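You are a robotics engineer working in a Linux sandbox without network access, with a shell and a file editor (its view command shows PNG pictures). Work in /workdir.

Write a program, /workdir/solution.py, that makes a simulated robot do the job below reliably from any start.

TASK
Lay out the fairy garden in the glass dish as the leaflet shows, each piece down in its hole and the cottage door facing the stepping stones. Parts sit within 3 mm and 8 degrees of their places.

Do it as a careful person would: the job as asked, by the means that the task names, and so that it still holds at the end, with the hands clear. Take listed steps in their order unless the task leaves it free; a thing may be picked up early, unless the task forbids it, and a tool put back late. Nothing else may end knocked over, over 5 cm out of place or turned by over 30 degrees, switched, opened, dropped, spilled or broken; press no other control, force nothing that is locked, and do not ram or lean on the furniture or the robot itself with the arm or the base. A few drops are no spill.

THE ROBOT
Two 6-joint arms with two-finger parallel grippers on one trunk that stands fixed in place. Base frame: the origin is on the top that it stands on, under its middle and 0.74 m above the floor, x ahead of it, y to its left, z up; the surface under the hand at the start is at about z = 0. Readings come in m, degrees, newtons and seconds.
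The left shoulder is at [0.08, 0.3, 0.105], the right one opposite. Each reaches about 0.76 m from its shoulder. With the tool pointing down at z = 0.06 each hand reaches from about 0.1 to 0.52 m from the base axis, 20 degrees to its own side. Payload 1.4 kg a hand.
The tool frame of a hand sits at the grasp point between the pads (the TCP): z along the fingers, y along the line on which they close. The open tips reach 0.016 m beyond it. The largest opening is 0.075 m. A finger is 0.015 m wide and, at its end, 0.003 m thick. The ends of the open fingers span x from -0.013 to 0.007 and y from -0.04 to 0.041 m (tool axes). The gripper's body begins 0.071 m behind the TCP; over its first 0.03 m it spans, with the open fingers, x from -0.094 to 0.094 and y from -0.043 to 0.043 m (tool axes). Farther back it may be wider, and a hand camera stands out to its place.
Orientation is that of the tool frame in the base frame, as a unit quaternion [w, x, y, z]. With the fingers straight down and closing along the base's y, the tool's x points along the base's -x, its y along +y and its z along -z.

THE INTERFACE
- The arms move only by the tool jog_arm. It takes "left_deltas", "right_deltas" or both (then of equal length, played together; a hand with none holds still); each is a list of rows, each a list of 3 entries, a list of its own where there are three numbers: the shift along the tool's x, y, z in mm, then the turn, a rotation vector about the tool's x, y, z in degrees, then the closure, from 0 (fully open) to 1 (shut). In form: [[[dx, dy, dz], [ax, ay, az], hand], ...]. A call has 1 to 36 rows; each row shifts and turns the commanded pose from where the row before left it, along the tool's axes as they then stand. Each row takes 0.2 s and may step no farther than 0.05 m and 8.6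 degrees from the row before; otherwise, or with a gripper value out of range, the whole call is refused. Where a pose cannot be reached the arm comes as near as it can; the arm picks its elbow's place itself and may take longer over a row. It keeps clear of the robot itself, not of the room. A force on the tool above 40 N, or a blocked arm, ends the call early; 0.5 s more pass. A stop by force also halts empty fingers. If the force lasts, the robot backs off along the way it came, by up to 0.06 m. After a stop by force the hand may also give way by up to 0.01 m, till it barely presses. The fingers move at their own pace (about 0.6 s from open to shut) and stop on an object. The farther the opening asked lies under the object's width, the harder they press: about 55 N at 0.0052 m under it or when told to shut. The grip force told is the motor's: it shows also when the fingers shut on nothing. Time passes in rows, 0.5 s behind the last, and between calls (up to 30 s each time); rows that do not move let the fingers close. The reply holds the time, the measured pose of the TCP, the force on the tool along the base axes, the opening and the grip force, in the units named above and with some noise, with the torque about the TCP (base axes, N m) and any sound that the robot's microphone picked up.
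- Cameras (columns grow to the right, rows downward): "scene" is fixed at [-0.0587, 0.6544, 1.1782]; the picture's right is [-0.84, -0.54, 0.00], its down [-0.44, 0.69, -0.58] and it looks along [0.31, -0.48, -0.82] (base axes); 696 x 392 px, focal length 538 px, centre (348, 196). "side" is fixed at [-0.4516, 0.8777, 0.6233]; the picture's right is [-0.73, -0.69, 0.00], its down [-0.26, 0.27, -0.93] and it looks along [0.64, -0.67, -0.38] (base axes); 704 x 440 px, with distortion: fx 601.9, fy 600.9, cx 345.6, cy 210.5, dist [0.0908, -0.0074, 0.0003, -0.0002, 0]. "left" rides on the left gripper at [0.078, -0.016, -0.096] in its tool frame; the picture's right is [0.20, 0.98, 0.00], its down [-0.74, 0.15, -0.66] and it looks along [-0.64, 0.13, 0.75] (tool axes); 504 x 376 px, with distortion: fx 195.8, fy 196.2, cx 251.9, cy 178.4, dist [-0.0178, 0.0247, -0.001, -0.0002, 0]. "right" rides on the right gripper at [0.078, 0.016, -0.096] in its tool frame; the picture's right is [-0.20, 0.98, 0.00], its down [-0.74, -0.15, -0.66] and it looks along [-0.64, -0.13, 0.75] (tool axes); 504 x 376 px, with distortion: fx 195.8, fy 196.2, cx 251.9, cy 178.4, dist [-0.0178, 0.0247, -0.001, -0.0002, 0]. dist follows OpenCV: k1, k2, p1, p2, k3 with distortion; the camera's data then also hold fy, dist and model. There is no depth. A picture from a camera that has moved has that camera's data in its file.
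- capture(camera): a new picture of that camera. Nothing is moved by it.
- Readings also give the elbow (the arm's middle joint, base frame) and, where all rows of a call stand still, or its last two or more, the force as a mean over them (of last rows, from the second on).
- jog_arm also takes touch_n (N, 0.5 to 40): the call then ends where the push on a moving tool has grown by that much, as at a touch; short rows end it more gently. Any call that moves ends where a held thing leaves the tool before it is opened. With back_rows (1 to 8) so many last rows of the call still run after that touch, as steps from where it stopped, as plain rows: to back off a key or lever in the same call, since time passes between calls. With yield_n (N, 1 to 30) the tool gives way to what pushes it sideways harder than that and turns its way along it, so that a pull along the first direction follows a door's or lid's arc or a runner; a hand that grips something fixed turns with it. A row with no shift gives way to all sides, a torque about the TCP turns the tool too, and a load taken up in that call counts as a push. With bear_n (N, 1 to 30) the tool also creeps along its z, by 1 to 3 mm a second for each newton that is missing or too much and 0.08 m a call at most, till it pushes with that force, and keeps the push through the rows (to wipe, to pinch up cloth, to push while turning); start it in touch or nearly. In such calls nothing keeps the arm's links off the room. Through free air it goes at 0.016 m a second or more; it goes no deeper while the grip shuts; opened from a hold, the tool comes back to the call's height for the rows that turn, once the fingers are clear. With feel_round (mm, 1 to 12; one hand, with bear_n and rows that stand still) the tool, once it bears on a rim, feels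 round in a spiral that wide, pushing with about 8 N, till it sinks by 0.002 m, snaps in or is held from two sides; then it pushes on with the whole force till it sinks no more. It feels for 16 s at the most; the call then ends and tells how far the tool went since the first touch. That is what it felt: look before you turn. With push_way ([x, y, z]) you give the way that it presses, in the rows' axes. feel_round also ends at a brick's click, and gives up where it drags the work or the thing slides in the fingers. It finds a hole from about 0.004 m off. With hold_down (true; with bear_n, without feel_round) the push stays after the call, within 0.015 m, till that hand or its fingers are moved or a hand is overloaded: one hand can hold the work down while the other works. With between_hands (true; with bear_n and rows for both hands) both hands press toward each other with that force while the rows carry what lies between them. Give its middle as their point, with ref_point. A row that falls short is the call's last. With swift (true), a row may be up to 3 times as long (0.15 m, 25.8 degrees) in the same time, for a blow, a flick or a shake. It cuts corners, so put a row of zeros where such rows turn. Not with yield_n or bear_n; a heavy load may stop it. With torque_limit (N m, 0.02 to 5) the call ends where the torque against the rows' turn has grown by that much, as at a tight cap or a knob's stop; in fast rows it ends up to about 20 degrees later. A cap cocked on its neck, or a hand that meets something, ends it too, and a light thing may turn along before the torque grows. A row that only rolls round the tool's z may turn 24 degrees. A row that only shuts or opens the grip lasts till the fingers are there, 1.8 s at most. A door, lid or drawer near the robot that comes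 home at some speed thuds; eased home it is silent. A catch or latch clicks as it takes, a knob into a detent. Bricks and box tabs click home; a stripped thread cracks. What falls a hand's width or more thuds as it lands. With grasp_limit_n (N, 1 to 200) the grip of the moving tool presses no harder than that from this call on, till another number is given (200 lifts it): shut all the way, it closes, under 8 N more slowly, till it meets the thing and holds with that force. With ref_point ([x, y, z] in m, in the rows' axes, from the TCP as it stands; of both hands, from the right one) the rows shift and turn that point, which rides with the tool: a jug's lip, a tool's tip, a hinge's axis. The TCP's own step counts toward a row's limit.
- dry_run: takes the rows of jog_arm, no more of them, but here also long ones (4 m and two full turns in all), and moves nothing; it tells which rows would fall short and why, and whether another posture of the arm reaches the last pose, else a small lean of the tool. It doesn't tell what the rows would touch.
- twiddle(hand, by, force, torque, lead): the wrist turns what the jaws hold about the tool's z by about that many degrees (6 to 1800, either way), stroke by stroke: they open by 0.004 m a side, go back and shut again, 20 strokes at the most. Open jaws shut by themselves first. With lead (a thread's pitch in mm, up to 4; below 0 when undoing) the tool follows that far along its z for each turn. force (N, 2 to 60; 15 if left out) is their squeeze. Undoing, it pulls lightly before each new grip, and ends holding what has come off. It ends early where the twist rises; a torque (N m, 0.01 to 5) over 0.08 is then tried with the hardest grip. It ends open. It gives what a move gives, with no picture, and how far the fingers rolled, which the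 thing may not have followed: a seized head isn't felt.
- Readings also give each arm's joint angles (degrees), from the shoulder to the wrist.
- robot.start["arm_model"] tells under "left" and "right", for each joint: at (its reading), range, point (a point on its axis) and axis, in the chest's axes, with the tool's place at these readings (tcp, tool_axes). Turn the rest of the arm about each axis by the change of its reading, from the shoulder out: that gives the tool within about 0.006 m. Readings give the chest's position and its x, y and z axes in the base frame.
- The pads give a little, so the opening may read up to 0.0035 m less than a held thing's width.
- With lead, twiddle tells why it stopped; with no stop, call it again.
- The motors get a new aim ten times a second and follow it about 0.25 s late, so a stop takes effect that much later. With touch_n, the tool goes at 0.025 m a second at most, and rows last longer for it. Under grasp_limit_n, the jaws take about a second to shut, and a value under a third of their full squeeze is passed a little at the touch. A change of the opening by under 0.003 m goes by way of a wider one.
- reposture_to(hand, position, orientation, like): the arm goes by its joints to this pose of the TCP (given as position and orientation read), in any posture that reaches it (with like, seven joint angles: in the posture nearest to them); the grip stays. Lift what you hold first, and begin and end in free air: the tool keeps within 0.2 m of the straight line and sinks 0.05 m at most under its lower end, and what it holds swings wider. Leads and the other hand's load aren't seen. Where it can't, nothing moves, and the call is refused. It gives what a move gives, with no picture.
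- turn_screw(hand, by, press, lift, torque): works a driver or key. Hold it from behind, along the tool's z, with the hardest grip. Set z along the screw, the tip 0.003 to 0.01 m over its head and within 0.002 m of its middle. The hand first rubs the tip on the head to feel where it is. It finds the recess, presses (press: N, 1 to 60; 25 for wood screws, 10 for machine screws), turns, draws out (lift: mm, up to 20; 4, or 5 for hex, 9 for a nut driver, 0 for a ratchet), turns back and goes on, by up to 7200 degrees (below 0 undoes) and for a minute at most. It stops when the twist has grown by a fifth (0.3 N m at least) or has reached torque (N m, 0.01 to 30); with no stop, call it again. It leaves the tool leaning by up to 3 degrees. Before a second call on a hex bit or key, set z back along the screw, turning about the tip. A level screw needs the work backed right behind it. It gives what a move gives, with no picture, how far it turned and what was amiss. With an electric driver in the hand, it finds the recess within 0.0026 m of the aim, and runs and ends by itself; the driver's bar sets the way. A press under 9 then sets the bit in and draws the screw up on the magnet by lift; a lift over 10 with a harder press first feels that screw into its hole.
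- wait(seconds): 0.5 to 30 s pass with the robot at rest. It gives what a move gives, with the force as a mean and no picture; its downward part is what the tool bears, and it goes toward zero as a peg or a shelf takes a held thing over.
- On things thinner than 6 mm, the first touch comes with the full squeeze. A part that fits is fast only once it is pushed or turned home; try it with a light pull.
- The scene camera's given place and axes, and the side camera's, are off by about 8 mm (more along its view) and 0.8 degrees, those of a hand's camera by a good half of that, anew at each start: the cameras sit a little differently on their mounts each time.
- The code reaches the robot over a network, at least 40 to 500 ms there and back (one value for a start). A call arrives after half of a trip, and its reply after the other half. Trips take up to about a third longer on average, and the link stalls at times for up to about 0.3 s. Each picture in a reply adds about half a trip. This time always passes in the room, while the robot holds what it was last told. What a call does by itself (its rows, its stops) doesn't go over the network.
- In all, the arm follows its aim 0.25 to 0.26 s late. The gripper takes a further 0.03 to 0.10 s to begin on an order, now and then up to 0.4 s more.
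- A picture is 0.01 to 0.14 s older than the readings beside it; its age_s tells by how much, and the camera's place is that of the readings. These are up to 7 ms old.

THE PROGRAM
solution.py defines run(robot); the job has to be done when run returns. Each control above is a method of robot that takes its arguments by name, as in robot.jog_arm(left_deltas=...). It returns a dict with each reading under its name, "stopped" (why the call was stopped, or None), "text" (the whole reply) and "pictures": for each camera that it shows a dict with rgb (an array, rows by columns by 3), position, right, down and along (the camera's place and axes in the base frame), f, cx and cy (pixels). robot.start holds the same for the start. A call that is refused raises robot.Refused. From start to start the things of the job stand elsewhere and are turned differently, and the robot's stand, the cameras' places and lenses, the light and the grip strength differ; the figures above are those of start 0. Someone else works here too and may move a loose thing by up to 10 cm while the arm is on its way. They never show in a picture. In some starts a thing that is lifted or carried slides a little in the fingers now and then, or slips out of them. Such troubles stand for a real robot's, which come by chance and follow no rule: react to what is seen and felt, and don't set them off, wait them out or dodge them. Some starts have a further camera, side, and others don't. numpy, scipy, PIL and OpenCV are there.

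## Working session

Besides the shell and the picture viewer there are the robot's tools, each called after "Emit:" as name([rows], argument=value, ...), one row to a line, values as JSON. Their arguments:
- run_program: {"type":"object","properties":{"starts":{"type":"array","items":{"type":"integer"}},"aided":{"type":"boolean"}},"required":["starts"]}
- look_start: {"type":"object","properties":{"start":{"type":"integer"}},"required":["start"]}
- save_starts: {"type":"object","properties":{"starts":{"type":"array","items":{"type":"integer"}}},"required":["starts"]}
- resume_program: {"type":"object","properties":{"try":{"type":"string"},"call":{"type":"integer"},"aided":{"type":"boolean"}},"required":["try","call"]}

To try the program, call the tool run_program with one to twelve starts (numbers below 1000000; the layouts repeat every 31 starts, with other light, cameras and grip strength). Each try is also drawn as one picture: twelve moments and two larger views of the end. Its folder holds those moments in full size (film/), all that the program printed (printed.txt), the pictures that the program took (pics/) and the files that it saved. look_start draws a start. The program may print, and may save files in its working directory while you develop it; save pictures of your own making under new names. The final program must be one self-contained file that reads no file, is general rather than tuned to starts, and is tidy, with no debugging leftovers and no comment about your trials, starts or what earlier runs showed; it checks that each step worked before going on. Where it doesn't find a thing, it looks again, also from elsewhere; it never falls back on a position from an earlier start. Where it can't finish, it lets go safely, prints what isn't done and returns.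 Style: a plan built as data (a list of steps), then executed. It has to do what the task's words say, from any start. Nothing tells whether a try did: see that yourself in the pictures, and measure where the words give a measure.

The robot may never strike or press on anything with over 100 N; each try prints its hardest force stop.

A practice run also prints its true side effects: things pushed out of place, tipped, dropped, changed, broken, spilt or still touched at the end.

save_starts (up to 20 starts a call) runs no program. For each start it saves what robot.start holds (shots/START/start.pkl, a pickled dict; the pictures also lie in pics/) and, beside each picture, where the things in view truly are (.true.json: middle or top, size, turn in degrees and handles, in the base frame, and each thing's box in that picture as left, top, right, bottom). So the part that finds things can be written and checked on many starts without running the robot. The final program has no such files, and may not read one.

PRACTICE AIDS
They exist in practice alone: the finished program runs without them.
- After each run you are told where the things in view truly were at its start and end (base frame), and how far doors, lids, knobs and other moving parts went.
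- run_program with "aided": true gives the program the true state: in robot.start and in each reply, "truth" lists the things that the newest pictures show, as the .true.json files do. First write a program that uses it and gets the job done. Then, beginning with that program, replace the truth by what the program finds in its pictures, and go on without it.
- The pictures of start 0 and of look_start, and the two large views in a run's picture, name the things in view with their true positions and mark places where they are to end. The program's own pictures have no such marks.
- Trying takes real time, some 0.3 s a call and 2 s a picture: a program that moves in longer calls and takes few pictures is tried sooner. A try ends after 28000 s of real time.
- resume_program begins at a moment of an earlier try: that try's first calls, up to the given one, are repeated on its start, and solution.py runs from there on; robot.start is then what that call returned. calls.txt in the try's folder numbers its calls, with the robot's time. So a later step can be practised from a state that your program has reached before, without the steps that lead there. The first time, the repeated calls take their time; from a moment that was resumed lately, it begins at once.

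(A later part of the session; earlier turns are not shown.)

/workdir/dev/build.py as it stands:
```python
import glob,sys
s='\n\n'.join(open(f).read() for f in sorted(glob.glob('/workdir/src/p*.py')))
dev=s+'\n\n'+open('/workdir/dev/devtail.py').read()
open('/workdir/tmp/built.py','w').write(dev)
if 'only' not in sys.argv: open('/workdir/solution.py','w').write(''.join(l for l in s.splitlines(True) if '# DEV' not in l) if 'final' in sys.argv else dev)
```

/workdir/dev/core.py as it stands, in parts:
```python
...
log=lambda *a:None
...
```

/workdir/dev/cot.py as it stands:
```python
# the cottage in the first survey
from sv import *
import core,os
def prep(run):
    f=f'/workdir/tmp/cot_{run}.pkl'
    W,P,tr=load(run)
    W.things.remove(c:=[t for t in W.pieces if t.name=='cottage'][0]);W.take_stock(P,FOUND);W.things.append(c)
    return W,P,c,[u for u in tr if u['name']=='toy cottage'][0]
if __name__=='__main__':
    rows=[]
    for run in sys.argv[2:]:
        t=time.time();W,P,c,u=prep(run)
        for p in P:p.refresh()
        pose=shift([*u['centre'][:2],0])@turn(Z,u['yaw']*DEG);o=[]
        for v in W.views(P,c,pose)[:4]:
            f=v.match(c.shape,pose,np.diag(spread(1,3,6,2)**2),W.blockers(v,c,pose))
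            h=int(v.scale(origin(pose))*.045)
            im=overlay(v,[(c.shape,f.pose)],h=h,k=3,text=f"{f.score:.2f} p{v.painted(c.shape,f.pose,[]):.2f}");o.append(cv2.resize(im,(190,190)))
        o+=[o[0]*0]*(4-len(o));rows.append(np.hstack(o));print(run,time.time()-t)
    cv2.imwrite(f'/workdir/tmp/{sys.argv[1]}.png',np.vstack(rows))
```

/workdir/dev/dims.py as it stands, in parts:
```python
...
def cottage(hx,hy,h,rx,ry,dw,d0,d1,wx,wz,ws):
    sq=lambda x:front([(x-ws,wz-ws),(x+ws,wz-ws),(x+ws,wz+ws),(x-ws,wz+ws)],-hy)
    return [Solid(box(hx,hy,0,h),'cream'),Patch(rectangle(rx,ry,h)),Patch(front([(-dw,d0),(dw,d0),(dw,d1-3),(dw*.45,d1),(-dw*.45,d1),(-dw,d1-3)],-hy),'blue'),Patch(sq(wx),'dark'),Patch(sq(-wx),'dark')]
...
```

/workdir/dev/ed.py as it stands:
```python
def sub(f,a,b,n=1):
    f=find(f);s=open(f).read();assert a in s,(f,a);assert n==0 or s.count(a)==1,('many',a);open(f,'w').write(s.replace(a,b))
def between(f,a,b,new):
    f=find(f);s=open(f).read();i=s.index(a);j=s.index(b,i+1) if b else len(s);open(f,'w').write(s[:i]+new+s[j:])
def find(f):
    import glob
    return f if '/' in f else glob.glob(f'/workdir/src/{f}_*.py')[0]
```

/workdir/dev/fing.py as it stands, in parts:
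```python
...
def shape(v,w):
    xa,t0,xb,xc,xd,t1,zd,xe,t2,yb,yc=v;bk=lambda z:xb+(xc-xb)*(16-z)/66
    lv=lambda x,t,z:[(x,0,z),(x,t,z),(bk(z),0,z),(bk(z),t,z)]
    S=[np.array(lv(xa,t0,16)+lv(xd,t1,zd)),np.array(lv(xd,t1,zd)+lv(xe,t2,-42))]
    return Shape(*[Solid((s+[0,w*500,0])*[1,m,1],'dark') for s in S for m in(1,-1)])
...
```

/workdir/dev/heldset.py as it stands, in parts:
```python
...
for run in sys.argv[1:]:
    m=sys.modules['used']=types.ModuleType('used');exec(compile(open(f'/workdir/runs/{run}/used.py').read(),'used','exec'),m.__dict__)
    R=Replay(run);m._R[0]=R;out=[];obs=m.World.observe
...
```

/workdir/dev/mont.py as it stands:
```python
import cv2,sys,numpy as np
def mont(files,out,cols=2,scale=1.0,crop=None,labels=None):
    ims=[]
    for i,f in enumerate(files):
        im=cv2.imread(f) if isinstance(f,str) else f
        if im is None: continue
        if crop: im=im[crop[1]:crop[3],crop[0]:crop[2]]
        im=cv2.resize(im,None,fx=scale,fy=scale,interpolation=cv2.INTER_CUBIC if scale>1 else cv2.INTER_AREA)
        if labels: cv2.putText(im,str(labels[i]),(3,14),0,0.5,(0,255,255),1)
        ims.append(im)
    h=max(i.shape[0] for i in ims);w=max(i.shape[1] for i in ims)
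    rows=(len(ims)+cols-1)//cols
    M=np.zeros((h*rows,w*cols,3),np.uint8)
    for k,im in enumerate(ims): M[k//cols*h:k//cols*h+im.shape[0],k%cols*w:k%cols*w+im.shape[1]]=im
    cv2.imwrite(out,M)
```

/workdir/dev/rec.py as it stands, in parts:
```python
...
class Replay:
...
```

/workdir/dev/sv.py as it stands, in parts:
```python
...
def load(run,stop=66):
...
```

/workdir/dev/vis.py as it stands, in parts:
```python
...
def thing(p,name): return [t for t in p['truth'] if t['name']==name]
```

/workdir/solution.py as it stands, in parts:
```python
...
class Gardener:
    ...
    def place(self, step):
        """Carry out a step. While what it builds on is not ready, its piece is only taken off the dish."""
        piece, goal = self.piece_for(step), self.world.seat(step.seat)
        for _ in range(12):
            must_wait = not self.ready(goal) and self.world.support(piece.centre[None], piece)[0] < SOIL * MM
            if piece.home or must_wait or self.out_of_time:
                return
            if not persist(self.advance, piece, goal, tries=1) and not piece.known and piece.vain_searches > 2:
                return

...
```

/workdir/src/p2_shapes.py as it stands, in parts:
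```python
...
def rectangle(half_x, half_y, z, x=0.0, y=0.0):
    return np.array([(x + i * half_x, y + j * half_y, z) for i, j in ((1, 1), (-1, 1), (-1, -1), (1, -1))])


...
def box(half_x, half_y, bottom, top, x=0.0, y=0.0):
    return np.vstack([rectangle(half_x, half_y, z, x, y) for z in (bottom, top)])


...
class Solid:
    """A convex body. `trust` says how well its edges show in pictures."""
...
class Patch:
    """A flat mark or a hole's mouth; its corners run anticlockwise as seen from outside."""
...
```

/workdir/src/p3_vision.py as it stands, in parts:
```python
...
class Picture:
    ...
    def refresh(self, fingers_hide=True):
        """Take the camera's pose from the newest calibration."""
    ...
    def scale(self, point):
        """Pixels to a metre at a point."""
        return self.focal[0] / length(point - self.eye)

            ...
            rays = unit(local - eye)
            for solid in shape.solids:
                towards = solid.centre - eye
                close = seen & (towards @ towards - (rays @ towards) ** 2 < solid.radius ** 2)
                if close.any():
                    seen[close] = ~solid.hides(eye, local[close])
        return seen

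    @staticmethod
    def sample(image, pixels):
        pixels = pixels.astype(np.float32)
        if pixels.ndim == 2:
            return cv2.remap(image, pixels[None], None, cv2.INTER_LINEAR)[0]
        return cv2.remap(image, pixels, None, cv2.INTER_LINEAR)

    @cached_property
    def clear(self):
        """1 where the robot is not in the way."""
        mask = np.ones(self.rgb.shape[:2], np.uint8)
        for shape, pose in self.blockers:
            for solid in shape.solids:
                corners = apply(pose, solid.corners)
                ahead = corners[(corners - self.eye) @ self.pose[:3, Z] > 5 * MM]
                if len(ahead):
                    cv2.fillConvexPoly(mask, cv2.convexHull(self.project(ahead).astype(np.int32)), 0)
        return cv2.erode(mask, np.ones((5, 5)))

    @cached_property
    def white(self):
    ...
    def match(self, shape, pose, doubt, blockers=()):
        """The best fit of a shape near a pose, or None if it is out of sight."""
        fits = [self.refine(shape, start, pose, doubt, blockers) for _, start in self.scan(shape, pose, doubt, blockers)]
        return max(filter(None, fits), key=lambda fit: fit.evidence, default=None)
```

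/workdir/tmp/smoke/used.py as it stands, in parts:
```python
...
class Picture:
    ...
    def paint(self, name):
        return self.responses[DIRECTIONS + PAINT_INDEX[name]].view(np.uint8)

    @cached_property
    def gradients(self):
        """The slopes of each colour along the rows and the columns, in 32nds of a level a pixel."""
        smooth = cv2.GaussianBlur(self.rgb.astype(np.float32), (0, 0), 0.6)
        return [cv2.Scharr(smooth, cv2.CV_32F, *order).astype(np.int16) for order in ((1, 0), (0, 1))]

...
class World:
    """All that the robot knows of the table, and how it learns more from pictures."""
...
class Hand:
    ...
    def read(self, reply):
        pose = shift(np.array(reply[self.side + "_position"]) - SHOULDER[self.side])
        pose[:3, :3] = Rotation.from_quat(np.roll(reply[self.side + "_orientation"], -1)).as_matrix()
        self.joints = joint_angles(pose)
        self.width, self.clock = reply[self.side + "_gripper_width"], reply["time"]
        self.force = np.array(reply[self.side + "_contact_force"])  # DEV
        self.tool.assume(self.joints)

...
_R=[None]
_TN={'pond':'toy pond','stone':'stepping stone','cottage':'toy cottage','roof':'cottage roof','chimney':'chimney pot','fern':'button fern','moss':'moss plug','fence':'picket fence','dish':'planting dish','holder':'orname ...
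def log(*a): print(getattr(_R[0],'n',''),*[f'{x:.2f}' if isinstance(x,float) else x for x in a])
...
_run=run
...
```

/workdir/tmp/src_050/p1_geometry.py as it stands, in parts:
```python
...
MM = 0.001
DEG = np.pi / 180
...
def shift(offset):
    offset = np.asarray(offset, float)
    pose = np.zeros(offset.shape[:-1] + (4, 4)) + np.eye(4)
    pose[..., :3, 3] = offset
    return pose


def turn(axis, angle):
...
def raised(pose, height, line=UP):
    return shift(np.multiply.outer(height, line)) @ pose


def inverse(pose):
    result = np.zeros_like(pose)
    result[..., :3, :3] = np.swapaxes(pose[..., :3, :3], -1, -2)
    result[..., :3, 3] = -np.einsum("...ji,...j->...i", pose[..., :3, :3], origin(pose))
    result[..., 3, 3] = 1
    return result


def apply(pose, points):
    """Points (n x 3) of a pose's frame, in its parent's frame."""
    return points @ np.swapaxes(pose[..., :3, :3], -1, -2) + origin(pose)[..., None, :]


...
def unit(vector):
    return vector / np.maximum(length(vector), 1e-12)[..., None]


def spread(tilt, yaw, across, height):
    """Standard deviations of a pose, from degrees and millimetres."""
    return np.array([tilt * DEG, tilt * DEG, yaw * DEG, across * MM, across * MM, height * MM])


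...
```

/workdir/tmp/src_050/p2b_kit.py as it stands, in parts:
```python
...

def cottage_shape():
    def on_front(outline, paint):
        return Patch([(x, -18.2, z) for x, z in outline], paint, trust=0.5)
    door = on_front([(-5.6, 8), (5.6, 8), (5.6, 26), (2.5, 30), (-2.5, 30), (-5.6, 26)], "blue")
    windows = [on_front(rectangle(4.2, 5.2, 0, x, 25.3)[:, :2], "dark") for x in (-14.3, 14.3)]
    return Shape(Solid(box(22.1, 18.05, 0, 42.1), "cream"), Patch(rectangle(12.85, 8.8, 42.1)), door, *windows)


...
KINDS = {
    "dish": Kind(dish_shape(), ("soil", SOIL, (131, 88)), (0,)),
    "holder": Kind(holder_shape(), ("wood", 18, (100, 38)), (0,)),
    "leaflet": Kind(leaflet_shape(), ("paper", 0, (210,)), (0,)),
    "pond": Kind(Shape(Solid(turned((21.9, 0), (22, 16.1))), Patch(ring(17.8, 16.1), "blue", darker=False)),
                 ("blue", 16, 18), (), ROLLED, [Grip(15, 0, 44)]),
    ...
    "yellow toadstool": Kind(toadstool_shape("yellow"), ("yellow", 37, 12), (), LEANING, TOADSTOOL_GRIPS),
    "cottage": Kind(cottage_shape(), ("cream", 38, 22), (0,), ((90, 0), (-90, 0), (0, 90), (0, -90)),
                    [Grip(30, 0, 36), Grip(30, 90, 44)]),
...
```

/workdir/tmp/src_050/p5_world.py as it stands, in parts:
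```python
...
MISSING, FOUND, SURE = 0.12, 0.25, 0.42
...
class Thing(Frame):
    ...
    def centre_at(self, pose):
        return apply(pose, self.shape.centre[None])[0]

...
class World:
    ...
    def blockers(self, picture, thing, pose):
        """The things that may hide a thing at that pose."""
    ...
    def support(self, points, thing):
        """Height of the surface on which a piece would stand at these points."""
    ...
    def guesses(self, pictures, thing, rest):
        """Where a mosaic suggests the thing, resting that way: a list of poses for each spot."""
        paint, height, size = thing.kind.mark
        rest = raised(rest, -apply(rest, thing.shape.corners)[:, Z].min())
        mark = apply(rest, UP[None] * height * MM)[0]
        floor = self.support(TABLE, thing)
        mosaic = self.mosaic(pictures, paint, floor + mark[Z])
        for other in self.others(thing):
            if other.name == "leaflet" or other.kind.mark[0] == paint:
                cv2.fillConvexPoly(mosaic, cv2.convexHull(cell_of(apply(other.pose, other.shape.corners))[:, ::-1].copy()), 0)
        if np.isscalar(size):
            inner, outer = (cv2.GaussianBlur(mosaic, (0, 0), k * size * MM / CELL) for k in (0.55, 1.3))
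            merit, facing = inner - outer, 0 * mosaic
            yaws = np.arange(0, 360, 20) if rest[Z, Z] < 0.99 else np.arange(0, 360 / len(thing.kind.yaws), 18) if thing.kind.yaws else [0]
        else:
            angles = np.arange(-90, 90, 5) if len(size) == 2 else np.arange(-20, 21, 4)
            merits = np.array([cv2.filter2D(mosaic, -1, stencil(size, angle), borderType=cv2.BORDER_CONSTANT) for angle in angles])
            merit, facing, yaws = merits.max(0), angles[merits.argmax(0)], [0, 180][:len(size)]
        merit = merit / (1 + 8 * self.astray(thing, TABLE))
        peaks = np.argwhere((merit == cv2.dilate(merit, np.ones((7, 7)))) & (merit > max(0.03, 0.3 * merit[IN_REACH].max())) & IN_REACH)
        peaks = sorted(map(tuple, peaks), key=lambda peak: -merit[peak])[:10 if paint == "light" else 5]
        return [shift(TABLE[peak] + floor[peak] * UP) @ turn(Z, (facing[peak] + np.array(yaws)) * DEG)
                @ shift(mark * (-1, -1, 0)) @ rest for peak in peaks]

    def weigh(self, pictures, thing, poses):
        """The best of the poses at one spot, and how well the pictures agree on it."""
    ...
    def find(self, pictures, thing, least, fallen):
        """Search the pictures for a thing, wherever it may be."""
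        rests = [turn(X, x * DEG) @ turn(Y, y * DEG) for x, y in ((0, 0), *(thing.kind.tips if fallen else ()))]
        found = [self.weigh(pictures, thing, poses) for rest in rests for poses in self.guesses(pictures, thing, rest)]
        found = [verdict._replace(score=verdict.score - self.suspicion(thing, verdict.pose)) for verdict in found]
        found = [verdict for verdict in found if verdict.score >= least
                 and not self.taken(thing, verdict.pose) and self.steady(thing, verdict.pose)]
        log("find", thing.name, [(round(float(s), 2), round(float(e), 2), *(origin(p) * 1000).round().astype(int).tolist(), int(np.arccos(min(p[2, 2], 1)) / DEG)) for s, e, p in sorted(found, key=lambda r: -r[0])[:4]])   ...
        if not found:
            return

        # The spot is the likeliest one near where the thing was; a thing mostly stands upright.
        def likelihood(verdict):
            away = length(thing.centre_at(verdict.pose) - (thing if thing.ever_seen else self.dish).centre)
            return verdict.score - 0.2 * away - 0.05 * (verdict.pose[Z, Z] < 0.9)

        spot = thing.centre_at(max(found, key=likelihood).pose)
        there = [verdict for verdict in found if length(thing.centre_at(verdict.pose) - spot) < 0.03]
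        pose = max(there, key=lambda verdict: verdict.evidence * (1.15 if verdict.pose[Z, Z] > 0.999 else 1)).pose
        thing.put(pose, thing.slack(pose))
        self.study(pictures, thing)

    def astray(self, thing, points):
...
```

```bash
cd /workdir/dev; cat > _e.py <<'E'
from ed import *
sub('p2b','''("cream", 38, 22)''','''("cream", 30, 22)''')
sub('p2b','''def cottage_shape():
    def on_front(outline, paint):
        return Patch([(x, -18.2, z) for x, z in outline], paint, trust=0.5)
''','''def cottage_shape(trust=1.0):
    def on_front(outline, paint):
        return Patch([(x, -18.2, z) for x, z in outline], paint, trust / 2)
''')
sub('p2b','''Solid(box(22.1, 18.05, 0, 42.1), "cream"), Patch(rectangle(12.85, 8.8, 42.1)), door, *windows)
''','''Solid(box(22.1, 18.05, 0, 42.1), "cream", trust), Patch(rectangle(12.85, 8.8, 42.1)), door, *windows)


COTTAGE_SOCKET = cottage_shape(trust=0)
''')
between('p5','''    @staticmethod
    def check_ends''','''    @staticmethod
    def check_facing''','''    @staticmethod
    def check_ends(picture, cottage, blockers):
        """Swap the ends of a cottage that has fallen over, if a picture shows no socket in its top or one in its bottom."""
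        swap = shift(2 * cottage.shape.centre) @ turn(Y, np.pi)
        head_on = unit(picture.eye - cottage.centre) @ cottage.pose[:3, Z]
        if cottage.ever_fallen and abs(head_on) > 0.5 and abs(head_on) * picture.scale(cottage.centre) > 600:
            pose = cottage.pose if head_on > 0 else cottage.pose @ swap
            fit = picture.match(COTTAGE_SOCKET, pose, np.diag(spread(1, 1, 1, 1) ** 2), blockers)
            if fit and fit.shown > 0.8 and (fit.score < MISSING if head_on > 0 else fit.score > SURE):
                log("    swapped", head_on, fit.score)  # DEV
                cottage.local = cottage.local @ swap

''')
sub('p5','''        rests = [turn(X, x * DEG) @ turn(Y, y * DEG) for x, y in ((0, 0), *(thing.kind.tips if fallen else ()))]
''','''        rests = [turn(X, x * DEG) @ turn(Y, y * DEG) for x, y in ((0, 0), *(thing.kind.tips if fallen else ()))]
        rests = [raised(rest, -apply(rest, thing.shape.corners)[:, Z].min()) for rest in rests]
''')
sub('p5','''        rest = raised(rest, -apply(rest, thing.shape.corners)[:, Z].min())
        mark =''','''        mark =''')
sub('p5','''spot) < 0.03]
''','''spot) < 0.03]
        if thing.name == "cottage":  # nearly a cube, so it also fits with the wrong side up or to the front
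            turns = shift([*spot[:2], self.support(spot[None], thing)[0]]) @ turn(Z, np.arange(0, 360, 15) * DEG)
            there += [self.weigh(pictures, thing, turns @ shift(thing.centre_at(rest) * (-1, -1, 0)) @ rest) for rest in rests]
''')
E
python _e.py; cat > _t.py <<'E'
from cot import *
import core
for run in sys.argv[1:]:
    W,P,c,u=pickle.load(open(f'/workdir/tmp/cot_{run}.pkl','rb'));o=[]
    for p in P:p.refresh()
    c.kind=KINDS['cottage'];t=time.time();W.find(P,c,FOUND,True);t=time.time()-t
    a,b=[],[]
    m=shift(c.shape.centre)
    for p in P:
        p.refresh()
        for k,R in enumerate((np.eye(4),turn(Y,np.pi/2),turn(Y,-np.pi/2))):
            pose=c.pose@m@R@inverse(m);ho=unit(p.eye-c.centre)@pose[:3,Z]
            if ho>.5 and ho*p.scale(c.centre)>450:
                bl=W.blockers(p,c,c.pose);f=p.match(COTTAGE_SOCKET,pose,np.diag(spread(1,1,1,1)**2),bl)
                if f and f.shown>.8: (b if k else a).append(f"{f.score:.2f}@{ho*p.scale(c.centre):.0f}")
    print(run,f"{t:.0f}s",((c.centre-u['centre'])/MM).round(),f"tilt {c.tilt/DEG:.0f} y {(np.arctan2(c.pose[1,0],c.pose[0,0])/DEG-u['yaw']+90)%360-90:.0f}",'top',*a,'plain',*b,flush=True)
E
(python _t.py 050_start332 036_start115 040_start197 033_start53 039_start138 050_start1029 & python _t.py 040_start194 045_start241 045_start218 040_start198 045_start237 050_start323; wait); grep -n "find cottage" ../runs/{027_start13,036_start115,039_start146,040_start193,041_start193,042_start193,043_start193,044_start193,045_start193,050_start1033,050_start336}/out.txt | cut -c1-170
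```

```text
050_start332 10s [-3. -3.  0.] tilt 0 y 0 top plain
036_start115 15s [ 5. -2.  0.] tilt 0 y 1 top plain
040_start194 61s [ 1. -3.  0.] tilt 0 y -0 top 0.81@712 0.78@553 0.58@705 0.82@743 plain
040_start197 37s [-5. -3.  0.] tilt 0 y 0 top 0.83@637 0.57@529 plain
033_start53 16s [-1. -0.  0.] tilt 0 y 0 top plain
039_start138 18s [-2.  1.  0.] tilt 0 y -0 top 0.76@507 plain
045_start241 38s [ 1. -3.  0.] tilt 0 y -0 top 0.68@785 0.71@573 0.78@832 0.83@548 plain
050_start1029 20s [-5.  4.  0.] tilt 0 y -1 top 0.89@621 0.77@499 0.81@664 0.65@475 0.68@514 plain
045_start218 46s [ 3. -4.  0.] tilt 0 y -1 top 0.47@619 0.77@783 plain
040_start198 17s [-1.  1.  0.] tilt 0 y -1 top 0.78@667 0.61@485 plain
045_start237 20s [ 3. -3.  0.] tilt 0 y 0 top 0.80@522 0.71@687 0.83@675 0.73@652 plain
050_start323 46s [5. 1. 0.] tilt 0 y -0 top 0.91@800 0.85@669 0.83@735 0.78@760 plain
../runs/027_start13/out.txt:13:66 find cottage [(0.52, 3.58, 238, -319, 0, 0)]
../runs/027_start13/out.txt:85:321 find cottage [(0.79, 4.29, 269, -354, 18, 89), (0.54, 3.08, 290, -372, 20, 90), (0.5, 2.95, 247, -375, 20, 90), (0.49, 2.91, 246, -371,
../runs/027_start13/out.txt:91:337 find cottage [(0.54, 3.02, 271, -354, 18, 89)]
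../runs/027_start13/out.txt:97:353 find cottage [(0.54, 3.84, 271, -354, 18, 89)]
../runs/027_start13/out.txt:103:369 find cottage []
../runs/027_start13/out.txt:105:369 find cottage []
../runs/027_start13/out.txt:107:435 find cottage []
../runs/027_start13/out.txt:109:435 find cottage []
../runs/027_start13/out.txt:114:451 find cottage []
../runs/027_start13/out.txt:116:451 find cottage []
../runs/027_start13/out.txt:118:517 find cottage [(0.28, 1.59, 300, 591, 22, 94)]
../runs/027_start13/out.txt:129:540 find cottage []
../runs/027_start13/out.txt:131:540 find cottage []
../runs/027_start13/out.txt:133:606 find cottage []
../runs/027_start13/out.txt:135:606 find cottage []
../runs/027_start13/out.txt:140:622 find cottage []
../runs/027_start13/out.txt:142:622 find cottage []
../runs/027_start13/out.txt:144:688 find cottage []
../runs/027_start13/out.txt:146:688 find cottage []
../runs/027_start13/out.txt:151:704 find cottage []
../runs/027_start13/out.txt:152:704 find cottage []
../runs/027_start13/out.txt:153:770 find cottage []
../runs/027_start13/out.txt:154:770 find cottage []
../runs/027_start13/out.txt:158:786 find cottage []
../runs/027_start13/out.txt:159:786 find cottage []
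../runs/027_start13/out.txt:163:802 find cottage []
../runs/027_start13/out.txt:164:802 find cottage []
../runs/027_start13/out.txt:168:818 find cottage []
../runs/027_start13/out.txt:169:818 find cottage []
../runs/027_start13/out.txt:186:839 find cottage []
../runs/027_start13/out.txt:187:839 find cottage []
../runs/036_start115/out.txt:13:66 find cottage []
../runs/036_start115/out.txt:19:66 find cottage [(0.45, 2.63, 581, -154, 22, 92), (0.36, 2.59, 582, -156, 22, 92), (0.31, 1.67, 553, -148, 0, 0)]
../runs/036_start115/out.txt:82:206 find cottage [(0.56, 3.37, 341, 12, 22, 90), (0.52, 2.96, 341, 12, 22, 90)]
../runs/039_start146/out.txt:13:66 find cottage [(0.65, 4.28, 558, -152, 0, 0)]
../runs/039_start146/out.txt:77:198 find cottage []
../runs/039_start146/out.txt:78:198 find cottage []
../runs/039_start146/out.txt:79:264 find cottage [(0.53, 5.0, 651, -149, 18, 90), (0.48, 3.79, 649, -149, 18, 90), (0.38, 3.18, 642, -181, 21, 90), (0.31, 2.46, 623, -166
../runs/039_start146/out.txt:83:280 find cottage [(0.57, 4.07, 650, -148, 17, 90), (0.53, 3.31, 649, -148, 17, 90)]
../runs/039_start146/out.txt:87:296 find cottage [(0.48, 3.06, 649, -147, 18, 90)]
../runs/039_start146/out.txt:91:314 find cottage []
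../runs/039_start146/out.txt:92:314 find cottage []
../runs/039_start146/out.txt:93:380 find cottage [(0.31, 4.15, 651, -149, 18, 90)]
../runs/040_start193/out.txt:13:66 find cottage [(0.8, 6.63, 195, -337, 0, 0)]
../runs/040_start193/out.txt:97:223 find cottage []
../runs/040_start193/out.txt:99:223 find cottage []
../runs/040_start193/out.txt:104:245 find cottage [(0.6, 2.99, 190, -77, 72, 89), (0.59, 2.69, 190, -76, 72, 89), (0.48, 2.68, 216, -65, 75, 97)]
../runs/045_start193/out.txt:13:66 find cottage [(0.79, 6.54, 194, -337, 0, 0)]
../runs/050_start1033/out.txt:13:66 find cottage [(0.73, 4.74, 542, -422, 0, 0)]
../runs/050_start1033/out.txt:95:231 find cottage [(0.77, 4.43, 186, -207, 0, 0), (0.65, 3.19, 186, -186, 22, 89), (0.46, 2.49, 184, -185, 22, 91)]
../runs/050_start336/out.txt:13:66 find cottage [(0.75, 4.93, 183, -344, 0, 0)]
../runs/050_start336/out.txt:78:192 find cottage [(0.75, 4.82, 178, -341, 0, 0), (0.62, 3.52, 199, -345, 21, 90), (0.5, 3.02, 158, -330, 22, 91), (0.46, 2.93, 170, -365, grep: ../runs/041_start193/out.txt: No such file or directory
grep: ../runs/042_start193/out.txt: No such file or directory
grep: ../runs/043_start193/out.txt: No such file or directory
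grep: ../runs/044_start193/out.txt: No such file or directory
```

```bash
cd /workdir/dev; cat > _t.py <<'E'
# replay a run with its own code; beside it, run the new find and socket test on copies
from core import *
import core,types,io,contextlib,copy
from rec import *
run,stop=sys.argv[1],int(sys.argv[2]);out=sys.stdout
m=sys.modules['used']=types.ModuleType('used');exec(compile(open(f'/workdir/runs/{run}/used.py').read(),'used','exec'),m.__dict__)
R=Replay(run,stop);m._R[0]=R
def conv(*o):
    b=pickle.dumps(o);sys.modules['used']=core;r=pickle.loads(b);sys.modules['used']=m;return r
def bare(p):
    q=copy.copy(p)
    for k in ('responses','gradients'): q.__dict__.pop(k,None)
    return q
def true():
    u=[u for u in R.truth if u['name']=='toy cottage']
    return (np.round(np.array(u[0]['centre'])/MM),u[0]['tilt'],u[0]['yaw']) if u else None
cf=m.World.check_facing
def check(picture,c,bl):
    p,=conv(bare(picture));mid=shift(c.shape.centre);o=[]
    for k,Q in (('top',np.eye(4)),('bottom',turn(Y,np.pi)),('end',turn(Y,np.pi/2)),('end',turn(Y,-np.pi/2)),('front',turn(X,np.pi/2)),('back',turn(X,-np.pi/2))):
        pose=c.pose@mid@Q@inverse(mid);ho=unit(p.eye-c.centre)@pose[:3,Z]
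        if ho>.5 and ho*p.scale(c.centre)>600:
            f=p.match(COTTAGE_SOCKET,pose,np.diag(spread(1,1,1,1)**2),bl)
            if f and f.shown>.8: o.append(f"{k} {f.score:.2f}")
    if o: print(R.n,f"t{c.tilt/DEG:.0f}/{true() and true()[1]}",*o,file=out,end=' | ',flush=True)
    cf(picture,c,bl)
m.World.check_facing=staticmethod(check)
fi=m.World.find
def find(s,pictures,thing,least,fallen):
    if thing.name=='cottage' and thing.ever_seen and fallen:
        W,P,c=conv(s,[bare(p) for p in pictures],thing)
        for t in W.things: t.kind=KINDS[t.name];t.shape=t.kind.shape
        c.ever_fallen=True;t=time.time();W.find(P,c,least,fallen)
        print('\nFIND',R.n,c.known,(c.centre/MM).round(),f"t{c.tilt/DEG:.0f}",'z',c.pose[:3,Z],'y',c.pose[:3,Y],true(),f"{time.time()-t:.0f}s",file=out,flush=True)
    fi(s,pictures,thing,least,fallen)
m.World.find=find
try:
    with contextlib.redirect_stdout(io.StringIO()): m._run(R)
except End as e: print(e)
E
(timeout 560 python _t.py 050_start332 740 > ../tmp/a.txt 2>&1 & (timeout 270 python _t.py 040_start193 275; timeout 270 python _t.py 050_start1033 260) > ../tmp/b.txt 2>&1; wait); cat ../tmp/a.txt; echo; echo; cat ../tmp/b.txt
```

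```text
164 t92/0 top 0.03 end 0.86 | 166 t88/0 top 0.03 | 192 t0/90 top 0.01 | 
FIND 215 True [321.0  11.0  22.0] t90 z [-1.0  0.0 -0.0] y [0.0 1.0 0.0] (array([328.0,  15.0,  22.0]), 90, -1.0) 17s
215 t90/90 end 0.03 | 215 t90/90 end 0.02 | 215 t90/90 end 0.11 | 215 t90/90 end 0.01 | 218 t90/90 end 0.10 | 230 t0/1 top 0.81 | 232 t180/2 bottom 0.80 | 
FIND 258 True [320.0  11.0  22.0] t90 z [-1.0  0.0 -0.0] y [0.0 1.0 0.0] (array([327.0,  15.0,  22.0]), 90, 0.0) 18s
258 t90/90 end 0.01 | 258 t90/90 end 0.00 | 258 t90/90 end 0.09 | 258 t90/90 end 0.02 | 261 t90/90 end 0.14 | 273 t1/2 top 0.81 | 275 t180/1 bottom 0.81 | 
FIND 306 True [323.0   9.0  22.0] t90 z [-1.0  0.0 -0.0] y [0.0 1.0 0.0] (array([329.0,  13.0,  22.0]), 90, 0.0) 21s
306 t90/90 end 0.02 | 306 t90/90 end 0.01 | 306 t90/90 end 0.06 | 306 t90/90 end 0.01 | 309 t90/90 top 0.76 end 0.08 | 323 t90/90 end 0.00 | 325 t90/90 bottom 0.50 end 0.03 | 335 t88/91 bottom 0.69 end 0.01 | 337 t90/90 bottom 0.51 end 0.02 | 344 t90/90 end 0.04 | 347 t90/90 top 0.06 end 0.10 | 361 t179/180 bottom 0.00 | 
FIND 387 True [360.0 386.0  22.0] t90 z [ 0.7 -0.7  0.0] y [-0.7 -0.7 -0.0] (array([366.0, 390.0,  22.0]), 90, 137.0) 21s
387 t90/90 end 0.04 | 387 t88/90 end 0.00 | 387 t92/90 end 0.00 | 387 t91/90 end 0.05 | 492 t91/90 end 0.00 | 545 t91/90 end 0.02 | 690 t89/90 top 0.02 end 0.10 | 692 t89/90 top 0.01 | 712 t0/180 top 0.02 | 
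FIND 731 True [220.0 490.0  21.0] t180 z [ 0.0  0.0 -1.0] y [0.7 0.7 0.0] (array([227.0, 493.0,  21.0]), 180, 136.0) 17s
731 t0/180 top 0.02 | 731 t180/180 bottom 0.01 | 731 t180/180 bottom 0.02 | 731 t180/180 bottom 0.00 | stop


66 t0/0 top 0.96 | 66 t0/0 top 0.94 | 153 t0/0 top 0.94 | 156 t0/0 top 0.93 | 169 t1/1 top 0.88 end 0.32 | 172 t0/0 top 0.88 end 0.31 | 178 t0/0 top 0.88 end 0.32 | 185 t0/0 top 0.91 | 188 t0/0 top 0.95 | 
FIND 223 False [245.0 -98.0  63.0] t0 z [ 0.0 -0.0  1.0] y [-0.4 -0.9  0.0] (array([200.0, -85.0,  72.0]), 90, -147.0) 21s

FIND 223 False [245.0 -98.0  63.0] t0 z [ 0.0 -0.0  1.0] y [-0.4 -0.9  0.0] (array([200.0, -85.0,  72.0]), 90, -147.0) 21s

FIND 245 True [210.0 -83.0  73.0] t91 z [-0.9  0.3 -0.0] y [-0.3 -0.9  0.0] (array([200.0, -85.0,  72.0]), 90, -147.0) 36s
245 t89/90 end 0.01 | 245 t89/90 end 0.00 | 275 t90/90 end 0.02 | stop
165 t0/0 top 0.93 end 0.27 | 167 t0/0 top 0.78 end 0.07 | 178 t0/1 top 0.61 end 0.03 | 182 t0/1 top 0.63 end 0.03 | 191 t0/0 top 0.90 end 0.19 | 197 t0/0 top 0.89 | 200 t0/0 top 0.83 back 0.27 | 
FIND 231 True [ 187.0 -207.0   21.0] t0 z [-0.0 -0.0  1.0] y [-1.0 -0.0 -0.0] (array([ 188.0, -208.0,   21.0]), 0, 92.0) 19s
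231 t0/0 top 0.67 | 231 t0/0 top 0.88 | 231 t0/0 top 0.91 | 231 t0/0 top 0.86 | 234 t0/0 top 0.90 | 236 t0/0 top 0.87 back 0.27 | 246 t1/1 top 0.77 back 0.05 | 248 t0/1 top 0.77 back 0.07 | 255 t0/0 top 0.80 | 258 t0/0 top 0.93 end 0.25 | stop
```

```bash
cd /workdir/dev; cat > _e.py <<'E'
from ed import *
sub('p5','fit.score < MISSING if head_on > 0','fit.score < FOUND if head_on > 0')
sub('p8','for _ in range(12):\n            must_wait','for _ in range(16):\n            must_wait')
E
python _e.py; cd /workdir; python dev/build.py final; cat dev/smoke.py; (cd dev; timeout 400 python smoke.py 045_start247); grep -n "DEV\|truth\|open(\|log(" solution.py; python -m pyflakes solution.py 2>&1 | head; wc -l solution.py; cp solution.py tmp/final_051.py
```

```text
# smoke.py RUN : run solution.py on a tape's survey, up to the first move after it
import runpy,sys,os
from rec import *
class F(Replay):
    def __getattr__(s,name):
        if s.n<66: return Replay.__getattr__(s,name)
        def call(**k):
            if name=='dry_run': assert 0<len([*k.values()][0])<=36;return {'text':''}
            raise End(name)
        return call
os.makedirs('/workdir/tmp/smoke',exist_ok=True);os.chdir('/workdir/tmp/smoke')
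try: runpy.run_path('/workdir/solution.py')['run'](F(sys.argv[1]))
except End as e: print('end',e,file=sys.stderr)
python3.13: No module named pyflakes
2274 solution.py
end jog_arm
```

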